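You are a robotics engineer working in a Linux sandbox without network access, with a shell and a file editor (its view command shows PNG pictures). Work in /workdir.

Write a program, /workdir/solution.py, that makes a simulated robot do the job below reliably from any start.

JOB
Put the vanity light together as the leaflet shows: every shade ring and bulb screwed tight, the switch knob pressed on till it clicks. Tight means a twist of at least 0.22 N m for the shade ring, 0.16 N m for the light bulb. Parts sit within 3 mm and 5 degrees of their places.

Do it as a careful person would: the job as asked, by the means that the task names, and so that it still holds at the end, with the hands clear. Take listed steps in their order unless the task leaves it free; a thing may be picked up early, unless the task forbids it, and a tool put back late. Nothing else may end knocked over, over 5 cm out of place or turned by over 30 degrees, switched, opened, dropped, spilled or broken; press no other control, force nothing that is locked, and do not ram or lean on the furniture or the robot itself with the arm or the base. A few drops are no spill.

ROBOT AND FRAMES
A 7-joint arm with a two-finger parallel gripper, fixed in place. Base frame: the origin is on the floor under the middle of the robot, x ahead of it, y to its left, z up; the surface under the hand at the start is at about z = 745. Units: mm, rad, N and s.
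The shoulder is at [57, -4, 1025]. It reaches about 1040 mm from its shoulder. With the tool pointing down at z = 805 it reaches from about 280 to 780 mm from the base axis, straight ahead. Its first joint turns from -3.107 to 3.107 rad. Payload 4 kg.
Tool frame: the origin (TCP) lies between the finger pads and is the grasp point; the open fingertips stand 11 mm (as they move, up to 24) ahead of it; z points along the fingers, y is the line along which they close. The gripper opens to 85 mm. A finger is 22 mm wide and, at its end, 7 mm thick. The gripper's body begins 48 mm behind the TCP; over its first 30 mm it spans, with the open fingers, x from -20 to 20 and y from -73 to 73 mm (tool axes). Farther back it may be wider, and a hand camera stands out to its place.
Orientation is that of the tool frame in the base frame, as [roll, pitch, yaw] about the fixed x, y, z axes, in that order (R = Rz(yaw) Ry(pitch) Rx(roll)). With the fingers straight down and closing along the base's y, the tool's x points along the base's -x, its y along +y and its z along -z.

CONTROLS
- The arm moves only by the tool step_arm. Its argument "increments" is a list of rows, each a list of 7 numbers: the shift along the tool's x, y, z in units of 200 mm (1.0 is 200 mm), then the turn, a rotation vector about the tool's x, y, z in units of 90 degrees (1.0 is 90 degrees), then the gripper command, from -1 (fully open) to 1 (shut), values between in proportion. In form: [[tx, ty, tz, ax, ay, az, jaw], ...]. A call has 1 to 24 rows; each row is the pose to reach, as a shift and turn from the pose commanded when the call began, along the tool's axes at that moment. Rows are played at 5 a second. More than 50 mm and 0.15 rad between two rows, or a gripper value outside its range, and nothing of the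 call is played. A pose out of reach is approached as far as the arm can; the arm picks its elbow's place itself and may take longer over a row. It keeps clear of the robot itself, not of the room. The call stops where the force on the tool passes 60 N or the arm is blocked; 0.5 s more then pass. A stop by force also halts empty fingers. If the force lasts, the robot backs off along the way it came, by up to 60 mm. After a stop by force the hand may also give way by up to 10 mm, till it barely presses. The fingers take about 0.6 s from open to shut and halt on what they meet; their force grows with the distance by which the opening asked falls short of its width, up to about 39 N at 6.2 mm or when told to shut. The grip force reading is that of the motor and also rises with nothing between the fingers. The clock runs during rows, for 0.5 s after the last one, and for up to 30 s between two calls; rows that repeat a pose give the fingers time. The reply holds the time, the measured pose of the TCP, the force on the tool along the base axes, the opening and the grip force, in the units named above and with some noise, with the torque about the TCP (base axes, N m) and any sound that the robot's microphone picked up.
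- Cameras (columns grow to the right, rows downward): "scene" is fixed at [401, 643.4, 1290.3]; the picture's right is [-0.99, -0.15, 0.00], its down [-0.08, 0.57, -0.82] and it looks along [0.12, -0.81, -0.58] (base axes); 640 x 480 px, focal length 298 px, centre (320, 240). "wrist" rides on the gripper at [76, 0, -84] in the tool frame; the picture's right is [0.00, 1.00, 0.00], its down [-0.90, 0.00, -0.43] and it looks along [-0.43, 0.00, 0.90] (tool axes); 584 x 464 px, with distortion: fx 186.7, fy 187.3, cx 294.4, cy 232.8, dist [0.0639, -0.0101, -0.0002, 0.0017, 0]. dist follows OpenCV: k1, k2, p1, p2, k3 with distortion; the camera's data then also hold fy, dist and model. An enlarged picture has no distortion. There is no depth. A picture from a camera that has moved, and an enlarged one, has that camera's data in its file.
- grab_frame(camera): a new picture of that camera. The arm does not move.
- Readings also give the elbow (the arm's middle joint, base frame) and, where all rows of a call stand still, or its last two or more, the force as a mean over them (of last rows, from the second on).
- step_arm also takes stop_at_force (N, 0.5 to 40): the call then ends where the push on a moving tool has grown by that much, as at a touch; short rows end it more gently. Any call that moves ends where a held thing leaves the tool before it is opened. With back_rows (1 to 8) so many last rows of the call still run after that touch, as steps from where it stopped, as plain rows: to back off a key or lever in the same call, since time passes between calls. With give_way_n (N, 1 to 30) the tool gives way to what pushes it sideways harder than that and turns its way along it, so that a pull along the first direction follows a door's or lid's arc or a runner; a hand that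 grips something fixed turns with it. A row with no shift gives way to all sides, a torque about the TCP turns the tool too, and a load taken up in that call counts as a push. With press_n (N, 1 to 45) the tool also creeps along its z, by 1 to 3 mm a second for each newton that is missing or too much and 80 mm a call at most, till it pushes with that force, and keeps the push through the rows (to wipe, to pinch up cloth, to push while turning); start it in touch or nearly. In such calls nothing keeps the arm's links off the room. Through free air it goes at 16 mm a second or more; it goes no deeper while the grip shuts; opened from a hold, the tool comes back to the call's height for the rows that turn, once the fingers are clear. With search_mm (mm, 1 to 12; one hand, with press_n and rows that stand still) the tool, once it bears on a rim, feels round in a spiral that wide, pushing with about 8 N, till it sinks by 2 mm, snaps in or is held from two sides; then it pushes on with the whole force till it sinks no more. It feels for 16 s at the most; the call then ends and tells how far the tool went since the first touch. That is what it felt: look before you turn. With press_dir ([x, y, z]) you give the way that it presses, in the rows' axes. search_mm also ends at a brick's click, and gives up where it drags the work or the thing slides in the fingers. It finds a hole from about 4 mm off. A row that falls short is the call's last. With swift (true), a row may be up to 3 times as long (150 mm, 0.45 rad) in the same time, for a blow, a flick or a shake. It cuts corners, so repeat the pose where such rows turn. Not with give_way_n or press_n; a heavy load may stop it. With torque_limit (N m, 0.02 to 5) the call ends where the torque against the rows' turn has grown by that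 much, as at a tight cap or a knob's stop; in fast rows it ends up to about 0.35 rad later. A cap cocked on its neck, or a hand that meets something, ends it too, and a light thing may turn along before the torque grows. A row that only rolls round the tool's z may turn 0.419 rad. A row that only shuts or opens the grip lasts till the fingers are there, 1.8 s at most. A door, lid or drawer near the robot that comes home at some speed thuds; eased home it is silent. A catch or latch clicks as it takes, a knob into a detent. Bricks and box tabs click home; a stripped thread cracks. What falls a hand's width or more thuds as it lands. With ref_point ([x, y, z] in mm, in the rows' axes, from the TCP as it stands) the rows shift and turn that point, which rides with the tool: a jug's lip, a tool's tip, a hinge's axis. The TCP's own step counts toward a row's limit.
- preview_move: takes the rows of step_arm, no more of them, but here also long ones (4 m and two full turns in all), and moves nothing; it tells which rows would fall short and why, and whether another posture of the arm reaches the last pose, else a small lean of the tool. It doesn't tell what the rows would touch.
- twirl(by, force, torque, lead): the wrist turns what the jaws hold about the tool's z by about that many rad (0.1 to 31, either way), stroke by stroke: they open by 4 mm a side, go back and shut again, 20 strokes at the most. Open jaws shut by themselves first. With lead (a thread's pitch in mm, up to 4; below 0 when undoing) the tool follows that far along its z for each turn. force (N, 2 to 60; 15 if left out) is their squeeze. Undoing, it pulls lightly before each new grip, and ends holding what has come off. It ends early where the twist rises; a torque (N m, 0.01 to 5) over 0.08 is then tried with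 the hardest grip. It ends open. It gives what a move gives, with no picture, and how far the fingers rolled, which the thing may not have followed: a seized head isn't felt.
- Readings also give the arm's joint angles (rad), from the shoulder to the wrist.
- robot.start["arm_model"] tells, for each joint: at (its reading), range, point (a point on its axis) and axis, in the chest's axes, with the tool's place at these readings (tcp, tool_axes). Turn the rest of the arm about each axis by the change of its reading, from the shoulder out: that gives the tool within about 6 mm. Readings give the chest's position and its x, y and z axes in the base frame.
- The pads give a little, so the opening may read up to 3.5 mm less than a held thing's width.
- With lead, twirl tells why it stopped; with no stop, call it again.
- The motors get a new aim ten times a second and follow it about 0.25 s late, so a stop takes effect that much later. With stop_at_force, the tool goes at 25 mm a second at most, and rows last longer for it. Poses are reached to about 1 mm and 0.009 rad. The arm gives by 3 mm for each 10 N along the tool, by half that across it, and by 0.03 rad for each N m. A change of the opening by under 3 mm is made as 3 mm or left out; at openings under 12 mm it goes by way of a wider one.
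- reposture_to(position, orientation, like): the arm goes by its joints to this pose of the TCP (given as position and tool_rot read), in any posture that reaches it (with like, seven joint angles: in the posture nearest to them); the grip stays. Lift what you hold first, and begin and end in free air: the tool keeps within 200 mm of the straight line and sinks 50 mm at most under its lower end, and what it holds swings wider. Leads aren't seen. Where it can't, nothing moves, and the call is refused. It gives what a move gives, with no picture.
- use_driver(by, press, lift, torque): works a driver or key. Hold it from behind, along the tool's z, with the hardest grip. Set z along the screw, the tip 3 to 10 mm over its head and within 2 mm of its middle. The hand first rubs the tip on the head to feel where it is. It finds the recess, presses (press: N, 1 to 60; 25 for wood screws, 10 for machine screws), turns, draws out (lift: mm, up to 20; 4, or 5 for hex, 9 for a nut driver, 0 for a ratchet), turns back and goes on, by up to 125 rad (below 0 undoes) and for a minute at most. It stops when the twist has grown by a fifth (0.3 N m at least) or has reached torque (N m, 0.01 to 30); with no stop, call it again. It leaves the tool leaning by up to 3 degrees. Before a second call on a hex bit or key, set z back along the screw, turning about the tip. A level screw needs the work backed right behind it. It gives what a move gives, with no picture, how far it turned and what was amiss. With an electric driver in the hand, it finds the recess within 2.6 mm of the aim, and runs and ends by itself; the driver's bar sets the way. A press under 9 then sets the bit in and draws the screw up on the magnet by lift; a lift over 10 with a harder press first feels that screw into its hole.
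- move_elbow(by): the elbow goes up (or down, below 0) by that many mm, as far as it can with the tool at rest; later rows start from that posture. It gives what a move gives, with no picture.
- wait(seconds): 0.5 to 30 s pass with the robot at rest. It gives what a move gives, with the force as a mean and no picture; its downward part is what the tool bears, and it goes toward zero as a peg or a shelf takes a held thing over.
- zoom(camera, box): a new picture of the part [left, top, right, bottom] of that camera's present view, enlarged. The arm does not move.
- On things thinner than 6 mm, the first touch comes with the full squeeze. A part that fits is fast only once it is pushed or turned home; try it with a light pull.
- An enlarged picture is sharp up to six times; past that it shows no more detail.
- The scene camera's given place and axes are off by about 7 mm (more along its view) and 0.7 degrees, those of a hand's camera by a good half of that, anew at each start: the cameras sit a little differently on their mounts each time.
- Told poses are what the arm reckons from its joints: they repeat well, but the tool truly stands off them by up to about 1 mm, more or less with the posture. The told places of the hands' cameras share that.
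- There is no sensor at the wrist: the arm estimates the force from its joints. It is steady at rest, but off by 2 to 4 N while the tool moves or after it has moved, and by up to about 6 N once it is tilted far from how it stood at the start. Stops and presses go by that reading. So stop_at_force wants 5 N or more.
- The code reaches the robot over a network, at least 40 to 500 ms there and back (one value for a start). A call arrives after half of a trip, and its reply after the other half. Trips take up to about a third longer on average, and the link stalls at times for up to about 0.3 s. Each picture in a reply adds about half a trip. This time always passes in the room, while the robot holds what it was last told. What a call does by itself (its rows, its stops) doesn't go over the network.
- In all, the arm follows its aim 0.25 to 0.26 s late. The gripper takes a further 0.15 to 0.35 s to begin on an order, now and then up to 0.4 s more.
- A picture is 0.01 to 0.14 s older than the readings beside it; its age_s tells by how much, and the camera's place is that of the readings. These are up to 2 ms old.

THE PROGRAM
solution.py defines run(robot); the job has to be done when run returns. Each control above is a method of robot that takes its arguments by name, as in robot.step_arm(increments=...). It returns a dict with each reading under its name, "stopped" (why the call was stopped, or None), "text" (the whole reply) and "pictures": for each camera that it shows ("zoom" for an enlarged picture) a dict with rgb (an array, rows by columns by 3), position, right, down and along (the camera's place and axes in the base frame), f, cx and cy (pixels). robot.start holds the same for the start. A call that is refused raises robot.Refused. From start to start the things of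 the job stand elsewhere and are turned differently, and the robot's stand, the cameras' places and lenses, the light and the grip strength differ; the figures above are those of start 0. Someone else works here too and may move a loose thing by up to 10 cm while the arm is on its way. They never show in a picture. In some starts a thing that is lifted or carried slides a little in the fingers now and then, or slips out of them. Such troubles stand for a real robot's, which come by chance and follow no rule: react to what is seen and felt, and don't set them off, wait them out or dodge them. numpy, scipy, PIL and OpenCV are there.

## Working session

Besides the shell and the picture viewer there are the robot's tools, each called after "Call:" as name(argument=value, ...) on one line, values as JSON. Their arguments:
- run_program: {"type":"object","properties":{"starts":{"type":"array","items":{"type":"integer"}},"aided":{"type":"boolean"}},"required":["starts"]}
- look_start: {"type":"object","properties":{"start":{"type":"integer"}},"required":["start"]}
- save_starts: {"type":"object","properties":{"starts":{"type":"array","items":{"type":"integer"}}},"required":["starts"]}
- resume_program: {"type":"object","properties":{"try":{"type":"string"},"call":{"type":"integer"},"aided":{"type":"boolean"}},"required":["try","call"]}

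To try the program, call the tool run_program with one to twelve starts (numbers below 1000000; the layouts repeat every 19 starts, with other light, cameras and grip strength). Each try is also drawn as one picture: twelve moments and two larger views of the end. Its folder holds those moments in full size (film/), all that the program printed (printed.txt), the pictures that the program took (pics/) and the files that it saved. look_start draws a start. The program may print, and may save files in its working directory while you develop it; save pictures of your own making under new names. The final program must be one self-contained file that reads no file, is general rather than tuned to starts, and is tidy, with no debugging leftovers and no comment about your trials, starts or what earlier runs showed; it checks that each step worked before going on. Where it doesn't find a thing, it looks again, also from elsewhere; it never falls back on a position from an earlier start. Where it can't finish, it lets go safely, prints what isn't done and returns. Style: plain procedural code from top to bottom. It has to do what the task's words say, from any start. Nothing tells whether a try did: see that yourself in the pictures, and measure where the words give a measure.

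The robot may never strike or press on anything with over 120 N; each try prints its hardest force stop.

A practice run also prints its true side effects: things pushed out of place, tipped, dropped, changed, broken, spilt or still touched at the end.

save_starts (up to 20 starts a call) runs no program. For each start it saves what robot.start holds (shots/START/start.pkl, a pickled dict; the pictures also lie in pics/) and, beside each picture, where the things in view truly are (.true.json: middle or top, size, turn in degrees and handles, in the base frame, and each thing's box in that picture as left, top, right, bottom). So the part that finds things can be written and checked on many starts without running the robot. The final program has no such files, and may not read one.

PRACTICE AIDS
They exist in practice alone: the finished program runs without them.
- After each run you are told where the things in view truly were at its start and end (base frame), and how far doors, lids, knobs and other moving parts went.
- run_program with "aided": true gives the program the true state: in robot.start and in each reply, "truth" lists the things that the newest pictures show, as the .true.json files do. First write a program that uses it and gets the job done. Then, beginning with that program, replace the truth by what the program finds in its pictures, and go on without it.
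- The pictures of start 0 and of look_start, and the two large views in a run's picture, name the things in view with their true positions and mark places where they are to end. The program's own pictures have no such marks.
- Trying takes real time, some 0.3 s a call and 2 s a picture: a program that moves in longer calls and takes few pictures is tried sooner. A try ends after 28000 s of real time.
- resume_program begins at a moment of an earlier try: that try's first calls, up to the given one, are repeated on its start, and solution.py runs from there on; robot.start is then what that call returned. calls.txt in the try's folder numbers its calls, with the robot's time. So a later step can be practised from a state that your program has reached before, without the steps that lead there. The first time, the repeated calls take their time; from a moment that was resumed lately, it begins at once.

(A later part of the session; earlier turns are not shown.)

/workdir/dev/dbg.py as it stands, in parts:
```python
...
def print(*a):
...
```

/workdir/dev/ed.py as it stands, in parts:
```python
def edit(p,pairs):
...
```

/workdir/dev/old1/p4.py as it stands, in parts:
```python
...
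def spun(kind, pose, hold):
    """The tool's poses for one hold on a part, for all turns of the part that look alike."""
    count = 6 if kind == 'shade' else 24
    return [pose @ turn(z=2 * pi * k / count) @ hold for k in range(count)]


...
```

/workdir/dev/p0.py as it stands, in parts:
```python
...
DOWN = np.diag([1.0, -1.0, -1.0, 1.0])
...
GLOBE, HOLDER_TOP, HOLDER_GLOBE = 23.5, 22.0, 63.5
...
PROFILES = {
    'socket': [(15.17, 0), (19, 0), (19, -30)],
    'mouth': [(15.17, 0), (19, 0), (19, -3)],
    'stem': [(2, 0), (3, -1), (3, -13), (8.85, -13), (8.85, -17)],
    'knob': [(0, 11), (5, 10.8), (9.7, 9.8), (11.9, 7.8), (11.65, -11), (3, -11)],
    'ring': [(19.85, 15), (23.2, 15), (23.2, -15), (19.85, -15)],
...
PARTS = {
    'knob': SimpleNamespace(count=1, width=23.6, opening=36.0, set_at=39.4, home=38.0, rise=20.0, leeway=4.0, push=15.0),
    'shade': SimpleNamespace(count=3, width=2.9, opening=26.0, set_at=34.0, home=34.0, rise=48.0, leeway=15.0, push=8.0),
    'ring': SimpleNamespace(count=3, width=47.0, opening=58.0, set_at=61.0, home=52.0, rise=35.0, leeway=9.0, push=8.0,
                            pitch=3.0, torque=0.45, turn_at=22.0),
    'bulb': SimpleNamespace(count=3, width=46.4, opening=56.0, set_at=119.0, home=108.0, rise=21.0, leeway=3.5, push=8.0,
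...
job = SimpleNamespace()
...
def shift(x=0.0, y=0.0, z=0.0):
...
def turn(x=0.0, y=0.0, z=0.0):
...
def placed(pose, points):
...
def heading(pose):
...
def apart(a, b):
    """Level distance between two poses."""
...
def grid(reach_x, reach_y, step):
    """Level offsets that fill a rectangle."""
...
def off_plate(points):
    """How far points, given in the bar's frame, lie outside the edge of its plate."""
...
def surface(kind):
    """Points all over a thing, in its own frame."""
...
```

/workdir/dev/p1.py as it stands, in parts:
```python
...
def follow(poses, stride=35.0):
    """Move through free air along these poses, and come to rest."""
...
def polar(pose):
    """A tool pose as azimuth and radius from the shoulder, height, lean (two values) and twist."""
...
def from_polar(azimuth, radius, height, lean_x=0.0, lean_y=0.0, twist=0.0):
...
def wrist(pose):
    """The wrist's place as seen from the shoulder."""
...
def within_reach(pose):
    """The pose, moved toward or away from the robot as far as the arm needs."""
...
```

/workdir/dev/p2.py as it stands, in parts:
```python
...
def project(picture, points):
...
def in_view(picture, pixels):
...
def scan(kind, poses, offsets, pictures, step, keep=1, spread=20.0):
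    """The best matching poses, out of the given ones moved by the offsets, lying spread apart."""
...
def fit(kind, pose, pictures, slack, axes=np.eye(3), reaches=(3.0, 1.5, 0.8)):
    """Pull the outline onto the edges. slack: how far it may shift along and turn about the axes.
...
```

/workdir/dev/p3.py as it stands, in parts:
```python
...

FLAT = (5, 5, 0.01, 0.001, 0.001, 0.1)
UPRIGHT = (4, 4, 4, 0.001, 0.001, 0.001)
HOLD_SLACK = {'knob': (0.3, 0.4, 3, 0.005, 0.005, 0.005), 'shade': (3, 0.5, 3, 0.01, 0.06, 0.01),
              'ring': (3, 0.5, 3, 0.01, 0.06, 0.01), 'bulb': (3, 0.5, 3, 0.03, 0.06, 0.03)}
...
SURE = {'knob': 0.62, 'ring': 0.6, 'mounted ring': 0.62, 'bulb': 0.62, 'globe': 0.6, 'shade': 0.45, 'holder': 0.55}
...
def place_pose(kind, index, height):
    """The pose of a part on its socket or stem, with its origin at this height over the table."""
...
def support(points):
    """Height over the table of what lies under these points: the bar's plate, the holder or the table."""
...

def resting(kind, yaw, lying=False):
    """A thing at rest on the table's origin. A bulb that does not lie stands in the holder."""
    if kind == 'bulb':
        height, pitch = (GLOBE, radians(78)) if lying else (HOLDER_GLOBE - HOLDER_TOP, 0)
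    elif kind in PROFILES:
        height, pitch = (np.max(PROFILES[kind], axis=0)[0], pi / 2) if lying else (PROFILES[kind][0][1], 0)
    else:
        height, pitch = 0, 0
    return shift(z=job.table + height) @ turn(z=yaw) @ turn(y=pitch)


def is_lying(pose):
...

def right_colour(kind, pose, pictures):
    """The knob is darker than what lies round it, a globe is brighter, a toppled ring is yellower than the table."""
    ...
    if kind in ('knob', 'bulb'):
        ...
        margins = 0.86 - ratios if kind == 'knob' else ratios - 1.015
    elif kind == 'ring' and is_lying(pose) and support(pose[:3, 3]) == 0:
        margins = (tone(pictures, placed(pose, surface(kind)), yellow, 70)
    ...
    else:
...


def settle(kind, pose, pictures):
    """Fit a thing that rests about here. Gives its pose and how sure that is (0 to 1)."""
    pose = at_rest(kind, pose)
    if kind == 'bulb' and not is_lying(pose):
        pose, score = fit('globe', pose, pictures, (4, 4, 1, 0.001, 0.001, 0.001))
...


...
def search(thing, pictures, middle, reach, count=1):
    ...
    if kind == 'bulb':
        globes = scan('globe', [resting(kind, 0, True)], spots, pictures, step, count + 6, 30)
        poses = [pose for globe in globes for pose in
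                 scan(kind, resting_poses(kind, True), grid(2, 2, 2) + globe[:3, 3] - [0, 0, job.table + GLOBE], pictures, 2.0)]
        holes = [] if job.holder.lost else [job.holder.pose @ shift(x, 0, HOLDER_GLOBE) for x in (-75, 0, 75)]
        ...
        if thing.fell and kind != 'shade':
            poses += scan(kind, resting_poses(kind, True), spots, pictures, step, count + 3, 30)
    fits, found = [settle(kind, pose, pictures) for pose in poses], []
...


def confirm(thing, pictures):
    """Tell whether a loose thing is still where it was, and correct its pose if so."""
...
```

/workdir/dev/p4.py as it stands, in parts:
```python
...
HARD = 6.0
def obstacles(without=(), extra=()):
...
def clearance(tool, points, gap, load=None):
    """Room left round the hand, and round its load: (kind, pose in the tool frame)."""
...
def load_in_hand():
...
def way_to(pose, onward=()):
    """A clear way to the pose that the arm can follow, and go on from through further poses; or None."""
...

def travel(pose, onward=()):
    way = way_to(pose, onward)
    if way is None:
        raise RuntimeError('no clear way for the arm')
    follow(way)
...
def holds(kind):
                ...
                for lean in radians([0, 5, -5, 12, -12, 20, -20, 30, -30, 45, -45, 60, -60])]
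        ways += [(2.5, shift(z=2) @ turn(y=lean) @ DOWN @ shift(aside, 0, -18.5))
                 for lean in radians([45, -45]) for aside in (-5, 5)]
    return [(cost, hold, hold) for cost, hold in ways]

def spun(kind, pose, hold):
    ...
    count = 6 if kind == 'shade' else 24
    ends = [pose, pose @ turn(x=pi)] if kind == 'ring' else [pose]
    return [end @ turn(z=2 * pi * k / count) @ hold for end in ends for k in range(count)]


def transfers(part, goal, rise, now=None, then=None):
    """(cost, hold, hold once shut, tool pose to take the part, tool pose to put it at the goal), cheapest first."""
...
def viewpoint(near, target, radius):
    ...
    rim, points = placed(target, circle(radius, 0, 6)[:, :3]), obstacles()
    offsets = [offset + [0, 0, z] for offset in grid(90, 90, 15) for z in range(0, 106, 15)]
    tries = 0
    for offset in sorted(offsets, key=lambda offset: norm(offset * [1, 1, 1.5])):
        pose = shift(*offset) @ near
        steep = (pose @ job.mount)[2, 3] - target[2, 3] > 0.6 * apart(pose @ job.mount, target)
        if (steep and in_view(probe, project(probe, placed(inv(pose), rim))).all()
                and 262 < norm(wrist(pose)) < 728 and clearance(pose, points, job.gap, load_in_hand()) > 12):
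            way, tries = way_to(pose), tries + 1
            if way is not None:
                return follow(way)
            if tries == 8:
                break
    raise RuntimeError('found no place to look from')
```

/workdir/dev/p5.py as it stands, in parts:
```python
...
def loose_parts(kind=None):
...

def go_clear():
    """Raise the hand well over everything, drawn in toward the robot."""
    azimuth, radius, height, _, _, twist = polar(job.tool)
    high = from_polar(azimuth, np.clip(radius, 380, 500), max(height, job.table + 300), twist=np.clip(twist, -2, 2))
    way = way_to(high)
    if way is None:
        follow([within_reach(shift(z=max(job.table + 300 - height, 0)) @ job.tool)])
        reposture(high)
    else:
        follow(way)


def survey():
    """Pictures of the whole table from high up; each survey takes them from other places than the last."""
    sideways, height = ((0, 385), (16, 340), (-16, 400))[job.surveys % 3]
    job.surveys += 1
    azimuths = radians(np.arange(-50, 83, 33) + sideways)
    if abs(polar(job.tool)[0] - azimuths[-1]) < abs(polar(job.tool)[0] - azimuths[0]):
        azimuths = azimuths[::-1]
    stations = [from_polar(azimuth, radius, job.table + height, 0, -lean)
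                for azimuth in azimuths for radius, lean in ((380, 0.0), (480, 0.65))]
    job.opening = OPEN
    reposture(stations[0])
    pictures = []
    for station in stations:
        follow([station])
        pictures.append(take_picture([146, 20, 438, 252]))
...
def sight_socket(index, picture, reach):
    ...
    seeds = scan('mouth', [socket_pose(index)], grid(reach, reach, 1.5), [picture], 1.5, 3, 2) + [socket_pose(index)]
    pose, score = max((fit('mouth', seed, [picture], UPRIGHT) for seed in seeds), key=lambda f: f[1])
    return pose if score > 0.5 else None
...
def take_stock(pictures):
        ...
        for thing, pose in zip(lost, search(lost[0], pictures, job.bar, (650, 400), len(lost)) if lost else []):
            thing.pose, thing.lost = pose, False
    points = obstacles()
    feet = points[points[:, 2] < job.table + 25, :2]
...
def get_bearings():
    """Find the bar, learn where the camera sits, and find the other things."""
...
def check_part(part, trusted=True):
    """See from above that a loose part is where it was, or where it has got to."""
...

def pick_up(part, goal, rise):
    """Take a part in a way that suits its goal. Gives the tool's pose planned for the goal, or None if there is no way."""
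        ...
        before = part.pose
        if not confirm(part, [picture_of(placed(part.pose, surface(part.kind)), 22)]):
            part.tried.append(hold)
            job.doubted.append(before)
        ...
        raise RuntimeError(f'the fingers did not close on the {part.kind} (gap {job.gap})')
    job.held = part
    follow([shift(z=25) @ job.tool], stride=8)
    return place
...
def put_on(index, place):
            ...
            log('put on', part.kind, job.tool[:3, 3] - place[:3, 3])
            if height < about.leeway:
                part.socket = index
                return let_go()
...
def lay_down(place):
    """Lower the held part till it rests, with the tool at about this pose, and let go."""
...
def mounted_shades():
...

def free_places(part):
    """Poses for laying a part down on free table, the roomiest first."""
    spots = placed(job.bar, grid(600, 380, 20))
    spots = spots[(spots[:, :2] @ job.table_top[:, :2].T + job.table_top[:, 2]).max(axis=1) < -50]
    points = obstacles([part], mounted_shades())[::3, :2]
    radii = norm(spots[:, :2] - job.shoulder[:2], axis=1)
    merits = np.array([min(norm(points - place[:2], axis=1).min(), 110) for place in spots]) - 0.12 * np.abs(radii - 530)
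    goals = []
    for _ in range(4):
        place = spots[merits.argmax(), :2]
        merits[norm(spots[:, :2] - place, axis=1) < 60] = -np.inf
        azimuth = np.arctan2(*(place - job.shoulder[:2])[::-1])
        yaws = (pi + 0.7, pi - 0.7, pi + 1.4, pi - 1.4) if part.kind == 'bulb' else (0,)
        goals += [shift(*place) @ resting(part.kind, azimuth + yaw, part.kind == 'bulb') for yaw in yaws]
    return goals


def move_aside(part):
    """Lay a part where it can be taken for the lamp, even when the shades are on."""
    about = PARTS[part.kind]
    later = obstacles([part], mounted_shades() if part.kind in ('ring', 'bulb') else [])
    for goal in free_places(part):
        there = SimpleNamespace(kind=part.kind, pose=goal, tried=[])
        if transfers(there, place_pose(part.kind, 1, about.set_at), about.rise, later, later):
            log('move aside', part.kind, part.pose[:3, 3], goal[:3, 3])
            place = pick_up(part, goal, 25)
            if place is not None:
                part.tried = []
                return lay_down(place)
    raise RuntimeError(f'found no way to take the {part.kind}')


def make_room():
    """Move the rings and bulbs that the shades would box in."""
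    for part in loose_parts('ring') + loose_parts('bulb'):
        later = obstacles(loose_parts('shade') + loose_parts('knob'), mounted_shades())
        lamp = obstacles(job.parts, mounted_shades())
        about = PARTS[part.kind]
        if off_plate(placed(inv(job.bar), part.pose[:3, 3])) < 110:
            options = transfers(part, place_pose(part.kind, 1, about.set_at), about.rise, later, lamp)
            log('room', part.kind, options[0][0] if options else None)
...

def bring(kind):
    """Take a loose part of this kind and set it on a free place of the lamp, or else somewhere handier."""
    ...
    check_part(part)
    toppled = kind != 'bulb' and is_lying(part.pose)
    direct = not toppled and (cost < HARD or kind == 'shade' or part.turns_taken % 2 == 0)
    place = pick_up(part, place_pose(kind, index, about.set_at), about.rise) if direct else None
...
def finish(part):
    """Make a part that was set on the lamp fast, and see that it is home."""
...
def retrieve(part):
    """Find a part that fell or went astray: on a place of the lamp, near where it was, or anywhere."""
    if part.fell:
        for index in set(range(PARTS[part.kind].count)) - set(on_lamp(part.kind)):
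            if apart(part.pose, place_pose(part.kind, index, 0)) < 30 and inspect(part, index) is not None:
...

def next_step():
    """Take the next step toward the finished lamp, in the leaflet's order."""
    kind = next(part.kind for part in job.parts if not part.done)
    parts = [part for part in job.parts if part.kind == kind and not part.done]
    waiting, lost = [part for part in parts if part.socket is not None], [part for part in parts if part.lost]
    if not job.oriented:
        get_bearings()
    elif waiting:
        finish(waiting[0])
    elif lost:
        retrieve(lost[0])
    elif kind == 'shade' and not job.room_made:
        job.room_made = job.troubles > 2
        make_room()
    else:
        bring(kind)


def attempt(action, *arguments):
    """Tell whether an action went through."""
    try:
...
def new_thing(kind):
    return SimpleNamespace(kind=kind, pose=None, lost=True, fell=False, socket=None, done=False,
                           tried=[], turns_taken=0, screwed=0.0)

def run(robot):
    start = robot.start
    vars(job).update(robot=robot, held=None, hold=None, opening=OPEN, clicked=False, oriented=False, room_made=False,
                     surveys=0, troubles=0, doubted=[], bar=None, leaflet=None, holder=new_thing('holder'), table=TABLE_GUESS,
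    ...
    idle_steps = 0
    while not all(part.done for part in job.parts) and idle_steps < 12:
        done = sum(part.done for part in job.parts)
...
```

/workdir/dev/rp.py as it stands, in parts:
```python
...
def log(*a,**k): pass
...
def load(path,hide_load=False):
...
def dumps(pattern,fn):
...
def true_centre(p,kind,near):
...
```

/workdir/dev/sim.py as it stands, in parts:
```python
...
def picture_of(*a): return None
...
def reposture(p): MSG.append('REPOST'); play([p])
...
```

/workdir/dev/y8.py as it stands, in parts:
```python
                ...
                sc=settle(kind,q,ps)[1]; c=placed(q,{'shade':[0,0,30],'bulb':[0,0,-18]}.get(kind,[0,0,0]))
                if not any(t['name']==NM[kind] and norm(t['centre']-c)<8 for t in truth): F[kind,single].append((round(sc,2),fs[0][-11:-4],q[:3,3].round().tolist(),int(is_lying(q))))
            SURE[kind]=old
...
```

View /workdir/v/a.jpg

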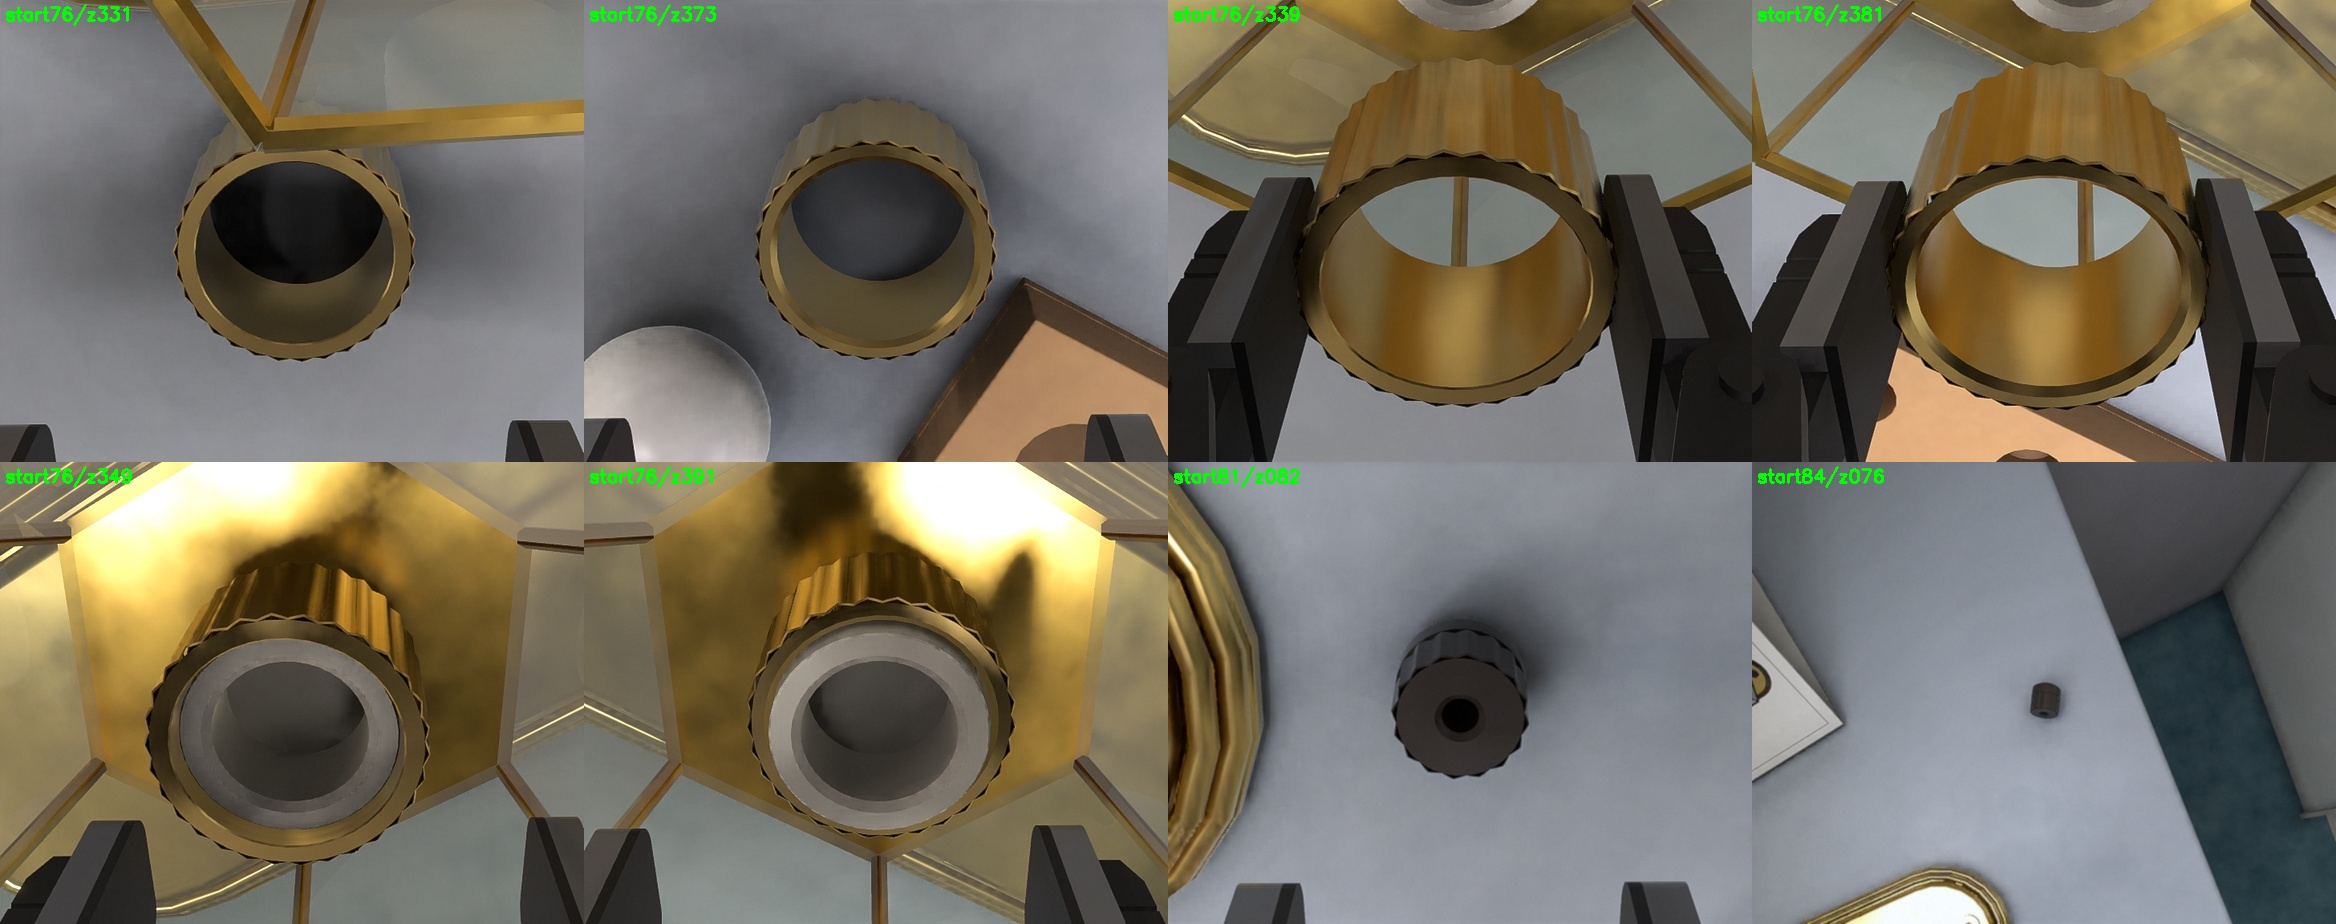

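```bash
cd /workdir/dev; grep -h "put on ring" ../runs/02[234]*/log.txt | tr -d '[]' | awk '{print $NF}' | sort -n | sed -n '1,4p;$p' | tr '\n' ' '; cat > e_.py <<'E'
from ed import edit
edit('p3.py',[
(('def resting(kind','def right_colour('),'''def resting(kind, yaw, posture=UPRIGHT):
    """A thing at rest on the table's origin. An upright bulb stands in the holder."""
    if kind == 'bulb':
        height, pitch = (GLOBE, radians(78)) if posture == LYING else (HOLDER_GLOBE - HOLDER_TOP, 0)
    elif kind in PROFILES:
        radius, top = np.max(PROFILES[kind], axis=0)
        height, pitch = radius if posture == LYING else top, posture * pi / 2
    else:
        height, pitch = 0, 0
    return shift(z=job.table + height) @ turn(z=yaw) @ turn(y=pitch)


def stance(pose):
    return UPRIGHT if pose[2, 2] > 0.7 else INVERTED if pose[2, 2] < -0.7 else LYING


def at_rest(kind, pose):
    """The resting pose that is nearest to this one."""
    yaw = np.arctan2(pose[1, 2], pose[0, 2]) if stance(pose) == LYING else heading(pose)
    return shift(*pose[:2, 3], support(pose[:3, 3]) * (kind != 'holder')) @ resting(kind, yaw, stance(pose))


def resting_poses(kind, posture=UPRIGHT):
    """The different ways in which a thing can rest on the table's origin."""
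    yaws = {'shade': range(0, 60, 10), 'holder': range(0, 180, 9)}.get(kind, [0])
    if posture == LYING:
        yaws = {'bulb': range(0, 360, 10), 'ring': range(0, 180, 15), 'knob': range(0, 360, 15)}[kind]
    return [resting(kind, yaw, posture) for yaw in radians(yaws)]


'''),
("UPRIGHT = (4, 4, 4, 0.001, 0.001, 0.001)\n","LEVEL = (4, 4, 4, 0.001, 0.001, 0.001)\n"),
("FLAT = (5,","UPRIGHT, LYING, INVERTED = 0, 1, 2\nFLAT = (5,"),
("kind == 'ring' and is_lying(pose) and","kind == 'ring' and stance(pose) == LYING and"),
("if kind == 'bulb' and not is_lying(pose):","if kind == 'bulb' and stance(pose) == UPRIGHT:"),
("[resting(kind, 0, True)]","[resting(kind, 0, LYING)]"),
("scan(kind, resting_poses(kind, True), grid(2, 2, 2)","scan(kind, resting_poses(kind, LYING), grid(2, 2, 2)"),
("scan(kind, resting_poses(kind, True), spots","scan(kind, resting_poses(kind, LYING), spots"),
('''        thing.pose, thing.lost = pose, False
        return True''','''        other_end = thing.kind == 'ring' and pose[:3, 2] @ thing.pose[:3, 2] < 0
        thing.pose, thing.lost = pose @ turn(x=pi * other_end), False
        return True'''),
])
edit('p4.py',[
('''        ways += [(2.5, shift(z=2) @ turn(y=lean) @ DOWN @ shift(aside, 0, -18.5))
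                 for lean in radians([45, -45]) for aside in (-5, 5)]
''','''        # A slanting hold from either end gives the part a quarter turn on the table.
        height, depth = {'knob': (1, 23.5), 'ring': (5, 14)}[kind]
        ways += [(3.0, turn(x=end) @ shift(z=height) @ turn(y=lean) @ DOWN @ shift(z=-depth))
                 for lean in radians([45, -45]) for end in (0, pi)]
'''),
('''    ends = [pose, pose @ turn(x=pi)] if kind == 'ring' else [pose]
    return [end @ turn(z=2 * pi * k / count) @ hold for end in ends for k in range(count)]
''','''    return [pose @ turn(z=2 * pi * k / count) @ hold for k in range(count)]
'''),
('''def travel(pose, onward=()):
    way = way_to(pose, onward)
    if way is None:
''','''def go_clear():
    """Raise the hand well over everything, drawn in toward the robot."""
    azimuth, radius, height, _, _, twist = polar(job.tool)
    high = from_polar(azimuth, np.clip(radius, 380, 500), max(height, job.table + 300), twist=np.clip(twist, -2, 2))
    way = way_to(high)
    if way is None:
        follow([within_reach(shift(z=max(job.table + 300 - height, 0)) @ job.tool)])
        reposture(high)
    else:
        follow(way)


def unwind(pose):
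    """Go high up and, by the joints, into the posture that suits this pose."""
    go_clear()
    azimuth, radius, _, *turns = polar(pose)
    reposture(within_reach(from_polar(azimuth, np.clip(radius, 380, 560), job.table + 330, *turns)))


def travel(pose, onward=()):
    way = way_to(pose, onward)
    if way is None:
        unwind(pose)
        way = way_to(pose, onward)
    if way is None:
'''),
(('''    offsets = [offset + [0, 0, z] for offset in grid(90, 90, 15)''',None),'''    offsets = [offset + [0, 0, z] for offset in grid(90, 90, 15) for z in range(0, 106, 15)]
    poses = (shift(*offset) @ near for offset in sorted(offsets, key=lambda offset: norm(offset * [1, 1, 1.5])))
    views = (pose for pose in poses
             if (pose @ job.mount)[2, 3] - target[2, 3] > 0.6 * apart(pose @ job.mount, target)
             and in_view(probe, project(probe, placed(inv(pose), rim))).all()
             and 262 < norm(wrist(pose)) < 728 and clearance(pose, points, job.gap, load_in_hand()) > 12)
    for count, pose in zip(range(10), views):
        if count == 4:
            unwind(pose)
        way = way_to(pose)
        if way is not None:
            return follow(way)
    raise RuntimeError('found no place to look from')
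'''),
])
edit('p5.py',[
(('def go_clear():','def survey():'),''),
("fit('mouth', seed, [picture], UPRIGHT)","fit('mouth', seed, [picture], LEVEL)"),
('''        if not confirm(part, [picture_of(placed(part.pose, surface(part.kind)), 22)]):
''','''        picture = picture_of(placed(part.pose, surface(part.kind)), 22)
        if part.kind == 'knob' and stance(before) != LYING and not right_way_up(part, picture):
            part.pose = before @ turn(x=pi)
            raise RuntimeError('the knob stands the other way up')
        if not confirm(part, [picture]):
'''),
('''def pick_up(part''','''def right_way_up(knob, picture):
    """Tell whether the knob stands on the end that it is taken to stand on."""
    as_known, other_way = (settle('knob', knob.pose @ turn(x=angle), [picture])[1] for angle in (0, pi))
    return other_way < max(as_known + 0.05, SURE['knob'])


def pick_up(part'''),
('''            if height < about.leeway:
''','''            if part.kind == 'ring' and height < -4.5:
                job.hold = job.hold @ turn(x=pi)
                follow([shift(z=about.rise) @ aim], stride=10)
                raise RuntimeError('the ring meets no thread, so it is upside down')
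            if height < about.leeway:
'''),
(('def free_places(part):','def bring(kind):'),'''def free_places(part):
    """Poses for laying a part down on free table, roomy and near ones first. A toppled one is turned toward upright."""
    spots = placed(job.bar, grid(600, 380, 20))
    spots = spots[(spots[:, :2] @ job.table_top[:, :2].T + job.table_top[:, 2]).max(axis=1) < -50, :2]
    points = obstacles([part], mounted_shades())[::3, :2]
    merits = (np.array([min(norm(points - place, axis=1).min(), 110) for place in spots])
              - 0.12 * np.abs(norm(spots - job.shoulder[:2], axis=1) - 530) - 0.1 * norm(spots - part.pose[:2, 3], axis=1))
    posture = LYING if part.kind == 'bulb' else max(stance(part.pose) - 1, UPRIGHT)
    goals = []
    for _ in range(5):
        place = spots[merits.argmax()]
        merits[norm(spots - place, axis=1) < 60] = -np.inf
        azimuth = np.arctan2(*(place - job.shoulder[:2])[::-1])
        yaws = (pi + 0.7, pi - 0.7, pi + 1.4, pi - 1.4) if posture == LYING else (0,)
        goals += [shift(*place) @ resting(part.kind, azimuth + yaw, posture) for yaw in yaws]
    return goals


def ease(part, pose, goal, shaded):
    """The cost of taking a part from a pose to a goal, with the shades on the lamp if shaded."""
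    shades = mounted_shades() if shaded else []
    gone = loose_parts('shade') + loose_parts('knob') if shaded else []
    points = obstacles([part, *gone], shades)
    there = SimpleNamespace(kind=part.kind, pose=pose, tried=[])
    options = transfers(there, goal, PARTS[part.kind].rise, points, points)
    return options[0][0] if options else np.inf


def move_aside(part):
    """Lay a part where it can be taken for the lamp, even when the shades are on."""
    lamp = place_pose(part.kind, 1, PARTS[part.kind].set_at)
    for goal in free_places(part):
        toppled = part.kind != 'bulb' and stance(goal) == LYING
        onward = shift(*goal[:2, 3]) @ resting(part.kind, 0) if toppled else lamp
        if ease(part, goal, onward, part.kind in ('ring', 'bulb')) < HARD + 6 * toppled:
            log('move aside', part.kind, part.pose[:3, 3], goal[:3, 3], stance(part.pose), stance(goal))
            place = pick_up(part, goal, 25)
            if place is not None:
                part.tried = []
                return lay_down(place)
    raise RuntimeError(f'found no way to take the {part.kind}')


def boxed_in():
    """A ring or bulb that the shades would box in, or None."""
    for part in loose_parts('ring') + loose_parts('bulb'):
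        lamp = place_pose(part.kind, 1, PARTS[part.kind].set_at)
        if part.moves < 4 and off_plate(placed(inv(job.bar), part.pose[:3, 3])) < 110 and ease(part, part.pose, lamp, True) > HARD:
            return part
    return None


'''),
('''    toppled = kind != 'bulb' and is_lying(part.pose)
''','''    toppled = kind != 'bulb' and stance(part.pose) != UPRIGHT
'''),
('''    if part.fell:
        for index''','''    part.searches += 1
    if part.fell and part.searches == 1:
        for index'''),
(('def next_step():','def attempt('),'''def next_step():
    """Take the next step toward the finished lamp, in the leaflet's order."""
    kind = next(part.kind for part in job.parts if not part.done)
    waiting = [part for part in job.parts if part.socket is not None and not part.done]
    lost = [part for part in job.parts if part.lost and (part.searches < 2 or part.kind == kind and not loose_parts(kind))]
    if not job.oriented:
        return get_bearings()
    if waiting:
        return finish(waiting[0])
    if lost:
        return retrieve(lost[0])
    part = boxed_in() if kind == 'shade' else None
    if part is None:
        return bring(kind)
    part.moves += 1
    check_part(part)
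    move_aside(part)


'''),
("tried=[], turns_taken=0, screwed=0.0)","tried=[], turns_taken=0, moves=0, searches=0, screwed=0.0)"),
("oriented=False, room_made=False,","oriented=False,"),
("and idle_steps < 12:","and idle_steps < 20 and max(part.searches for part in job.parts) < 5:"),
('''    job.held = part
    follow([shift(z=25)''','''    job.held, part.searches = part, 0
    follow([shift(z=25)'''),
])
E
python3 e_.py; grep -n "is_lying" p?.py; sed -i 's/is_lying(q)/stance(q)/' y8.py; cat plan.py | head -50; cat > y9.py <<'E'
exec(open('/workdir/dev/rp.py').read())
for f in dumps('02[34]*','pick_up'):
    p=load(f); k=job.parts[0]
    if k.done or k.socket is not None or norm(project(p,k.pose[:3,3])-[292,232])>100: continue
    t=true_centre(p,'knob',k.pose[:3,3])
    print(f[-11:-4],t['tilt'],[round(settle('knob',k.pose@turn(x=a),[p])[1],2) for a in (0,pi)],end='; ')
E
python3 y9.py
```

```text
-6.6 -0.95 -0.59 -0.24 25.85 import pickle,time,sys
exec(''.join(open(f'/workdir/dev/p{i}.py').read() for i in range(6)))
np.set_printoptions(precision=2,suppress=True,linewidth=170,legacy='1.25')
LAY=pickle.load(open('/workdir/data/layouts.pkl','rb'))
def log(*a,**k): pass
def setup(n):
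    L=LAY[n]
    vars(job).update(bar=L['bar'],holder=new_thing('holder'),leaflet=L['leaflet'],table=745.,held=None,shoulder=np.array([60,0,1025.]),mount=frame(CAMERA_PLACE,CAMERA_AXES),
        parts=[new_thing(k) for k,p in L['parts']],gap=85.,opening=85.)
    for t,p in zip(job.parts+[job.holder],[p for k,p in L['parts']]+[L['holder']]): t.pose,t.lost=p,False
    job.parts.sort(key=lambda p:list(PARTS).index(p.kind))
    points = obstacles(); feet = points[points[:, 2] < job.table + 25, :2]
    job.table_top = ConvexHull(feet).equations
    job.area = ConvexHull(np.vstack([feet, job.shoulder[:2] + grid(250, 250, 250)[:, :2]])).equations
def plot(extra=(),s=0.5):
    im=np.full((int(1500*s),int(1100*s),3),255,np.uint8)
    def px(p): return (int(p[0]*s),int((900-p[1])*s))
    for p in obstacles(): cv2.circle(im,px(p),0,(0,0,0),-1)
    for p in extra: cv2.circle(im,px(p),1,(255,0,0),-1)
    cv2.circle(im,px((60,0)),20,(0,0,255),1)
    return im
56/z055 0 [0.94, 0.69]; 57/z054 0 [1.0, 0.65]; 58/z054 0 [0.98, 0.6]; 59/z055 0 [0.95, 0.67]; 60/z053 0 [1.0, 0.8]; 61/z055 0 [0.92, 0.81]; 62/z055 0 [0.98, 0.67]; 64/z055 0 [0.98, 0.79]; 65/z054 0 [1.0, 0.7]; 70/z055 0 [0.97, 0.7]; 74/z054 0 [0.98, 0.67]; 04/z053 0 [0.97, 0.59]; 76/z055 0 [0.98, 0.67]; 76/z087 0 [1.0, 0.49]; 77/z055 0 [0.92, 0.63]; 78/z055 0 [1.0, 0.66]; 78/z082 0 [0.98, 0.73]; 79/z053 0 [1.0, 0.81]; 80/z055 0 [0.95, 0.71]; 81/z055 0 [0.98, 0.69]; 81/z082 180 [0.93, 0.88]; 81/z198 180 [0.97, 0.89]; 81/z314 180 [1.0, 0.98]; Traceback (most recent call last):
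  File "/workdir/dev/y9.py", line 6, in <module>
    print(f[-11:-4],t['tilt'],[round(settle('knob',k.pose@turn(x=a),[p])[1],2) for a in (0,pi)],end='; ')
                    ~^^^^^^^^
TypeError: 'NoneType' object is not subscriptable
```

```bash
cd /workdir && ls dev && wc -l dev/p*.py && cat dev/build.sh
```

```text
base.py
build.sh
dbg.py
e.npy
e1.py
e_.py
ed.py
g1.py
g2.py
g3.py
h.py
hand.py
kin.py
lg.sh
mk_layouts.py
mosaic.py
old1
p0.py
p1.py
p2.py
p3.py
p4.py
p5.py
plan.py
rp.py
scen.py
sheet.py
show.py
sim.py
st.py
t1.py
t2.py
t3.py
t4.py
t5.py
t6.py
vis0.py
x1.py
x2.py
x3.py
x4.py
y1.py
y10.py
y11.py
y2.py
y3.py
y4.py
y5.py
y6.py
y7.py
y8.py
y9.py
zp.py
  299 dev/p0.py
  124 dev/p1.py
  202 dev/p2.py
  245 dev/p3.py
  223 dev/p4.py
  607 dev/p5.py
   21 dev/plan.py
 1721 total
#!/bin/bash
cd /workdir/dev; cat p0.py p1.py p2.py p3.py p4.py p5.py dbg.py > ../solution.py; python3 -m pyflakes ../solution.py 2>/dev/null || python3 -c "import ast;ast.parse(open('../solution.py').read())"
```

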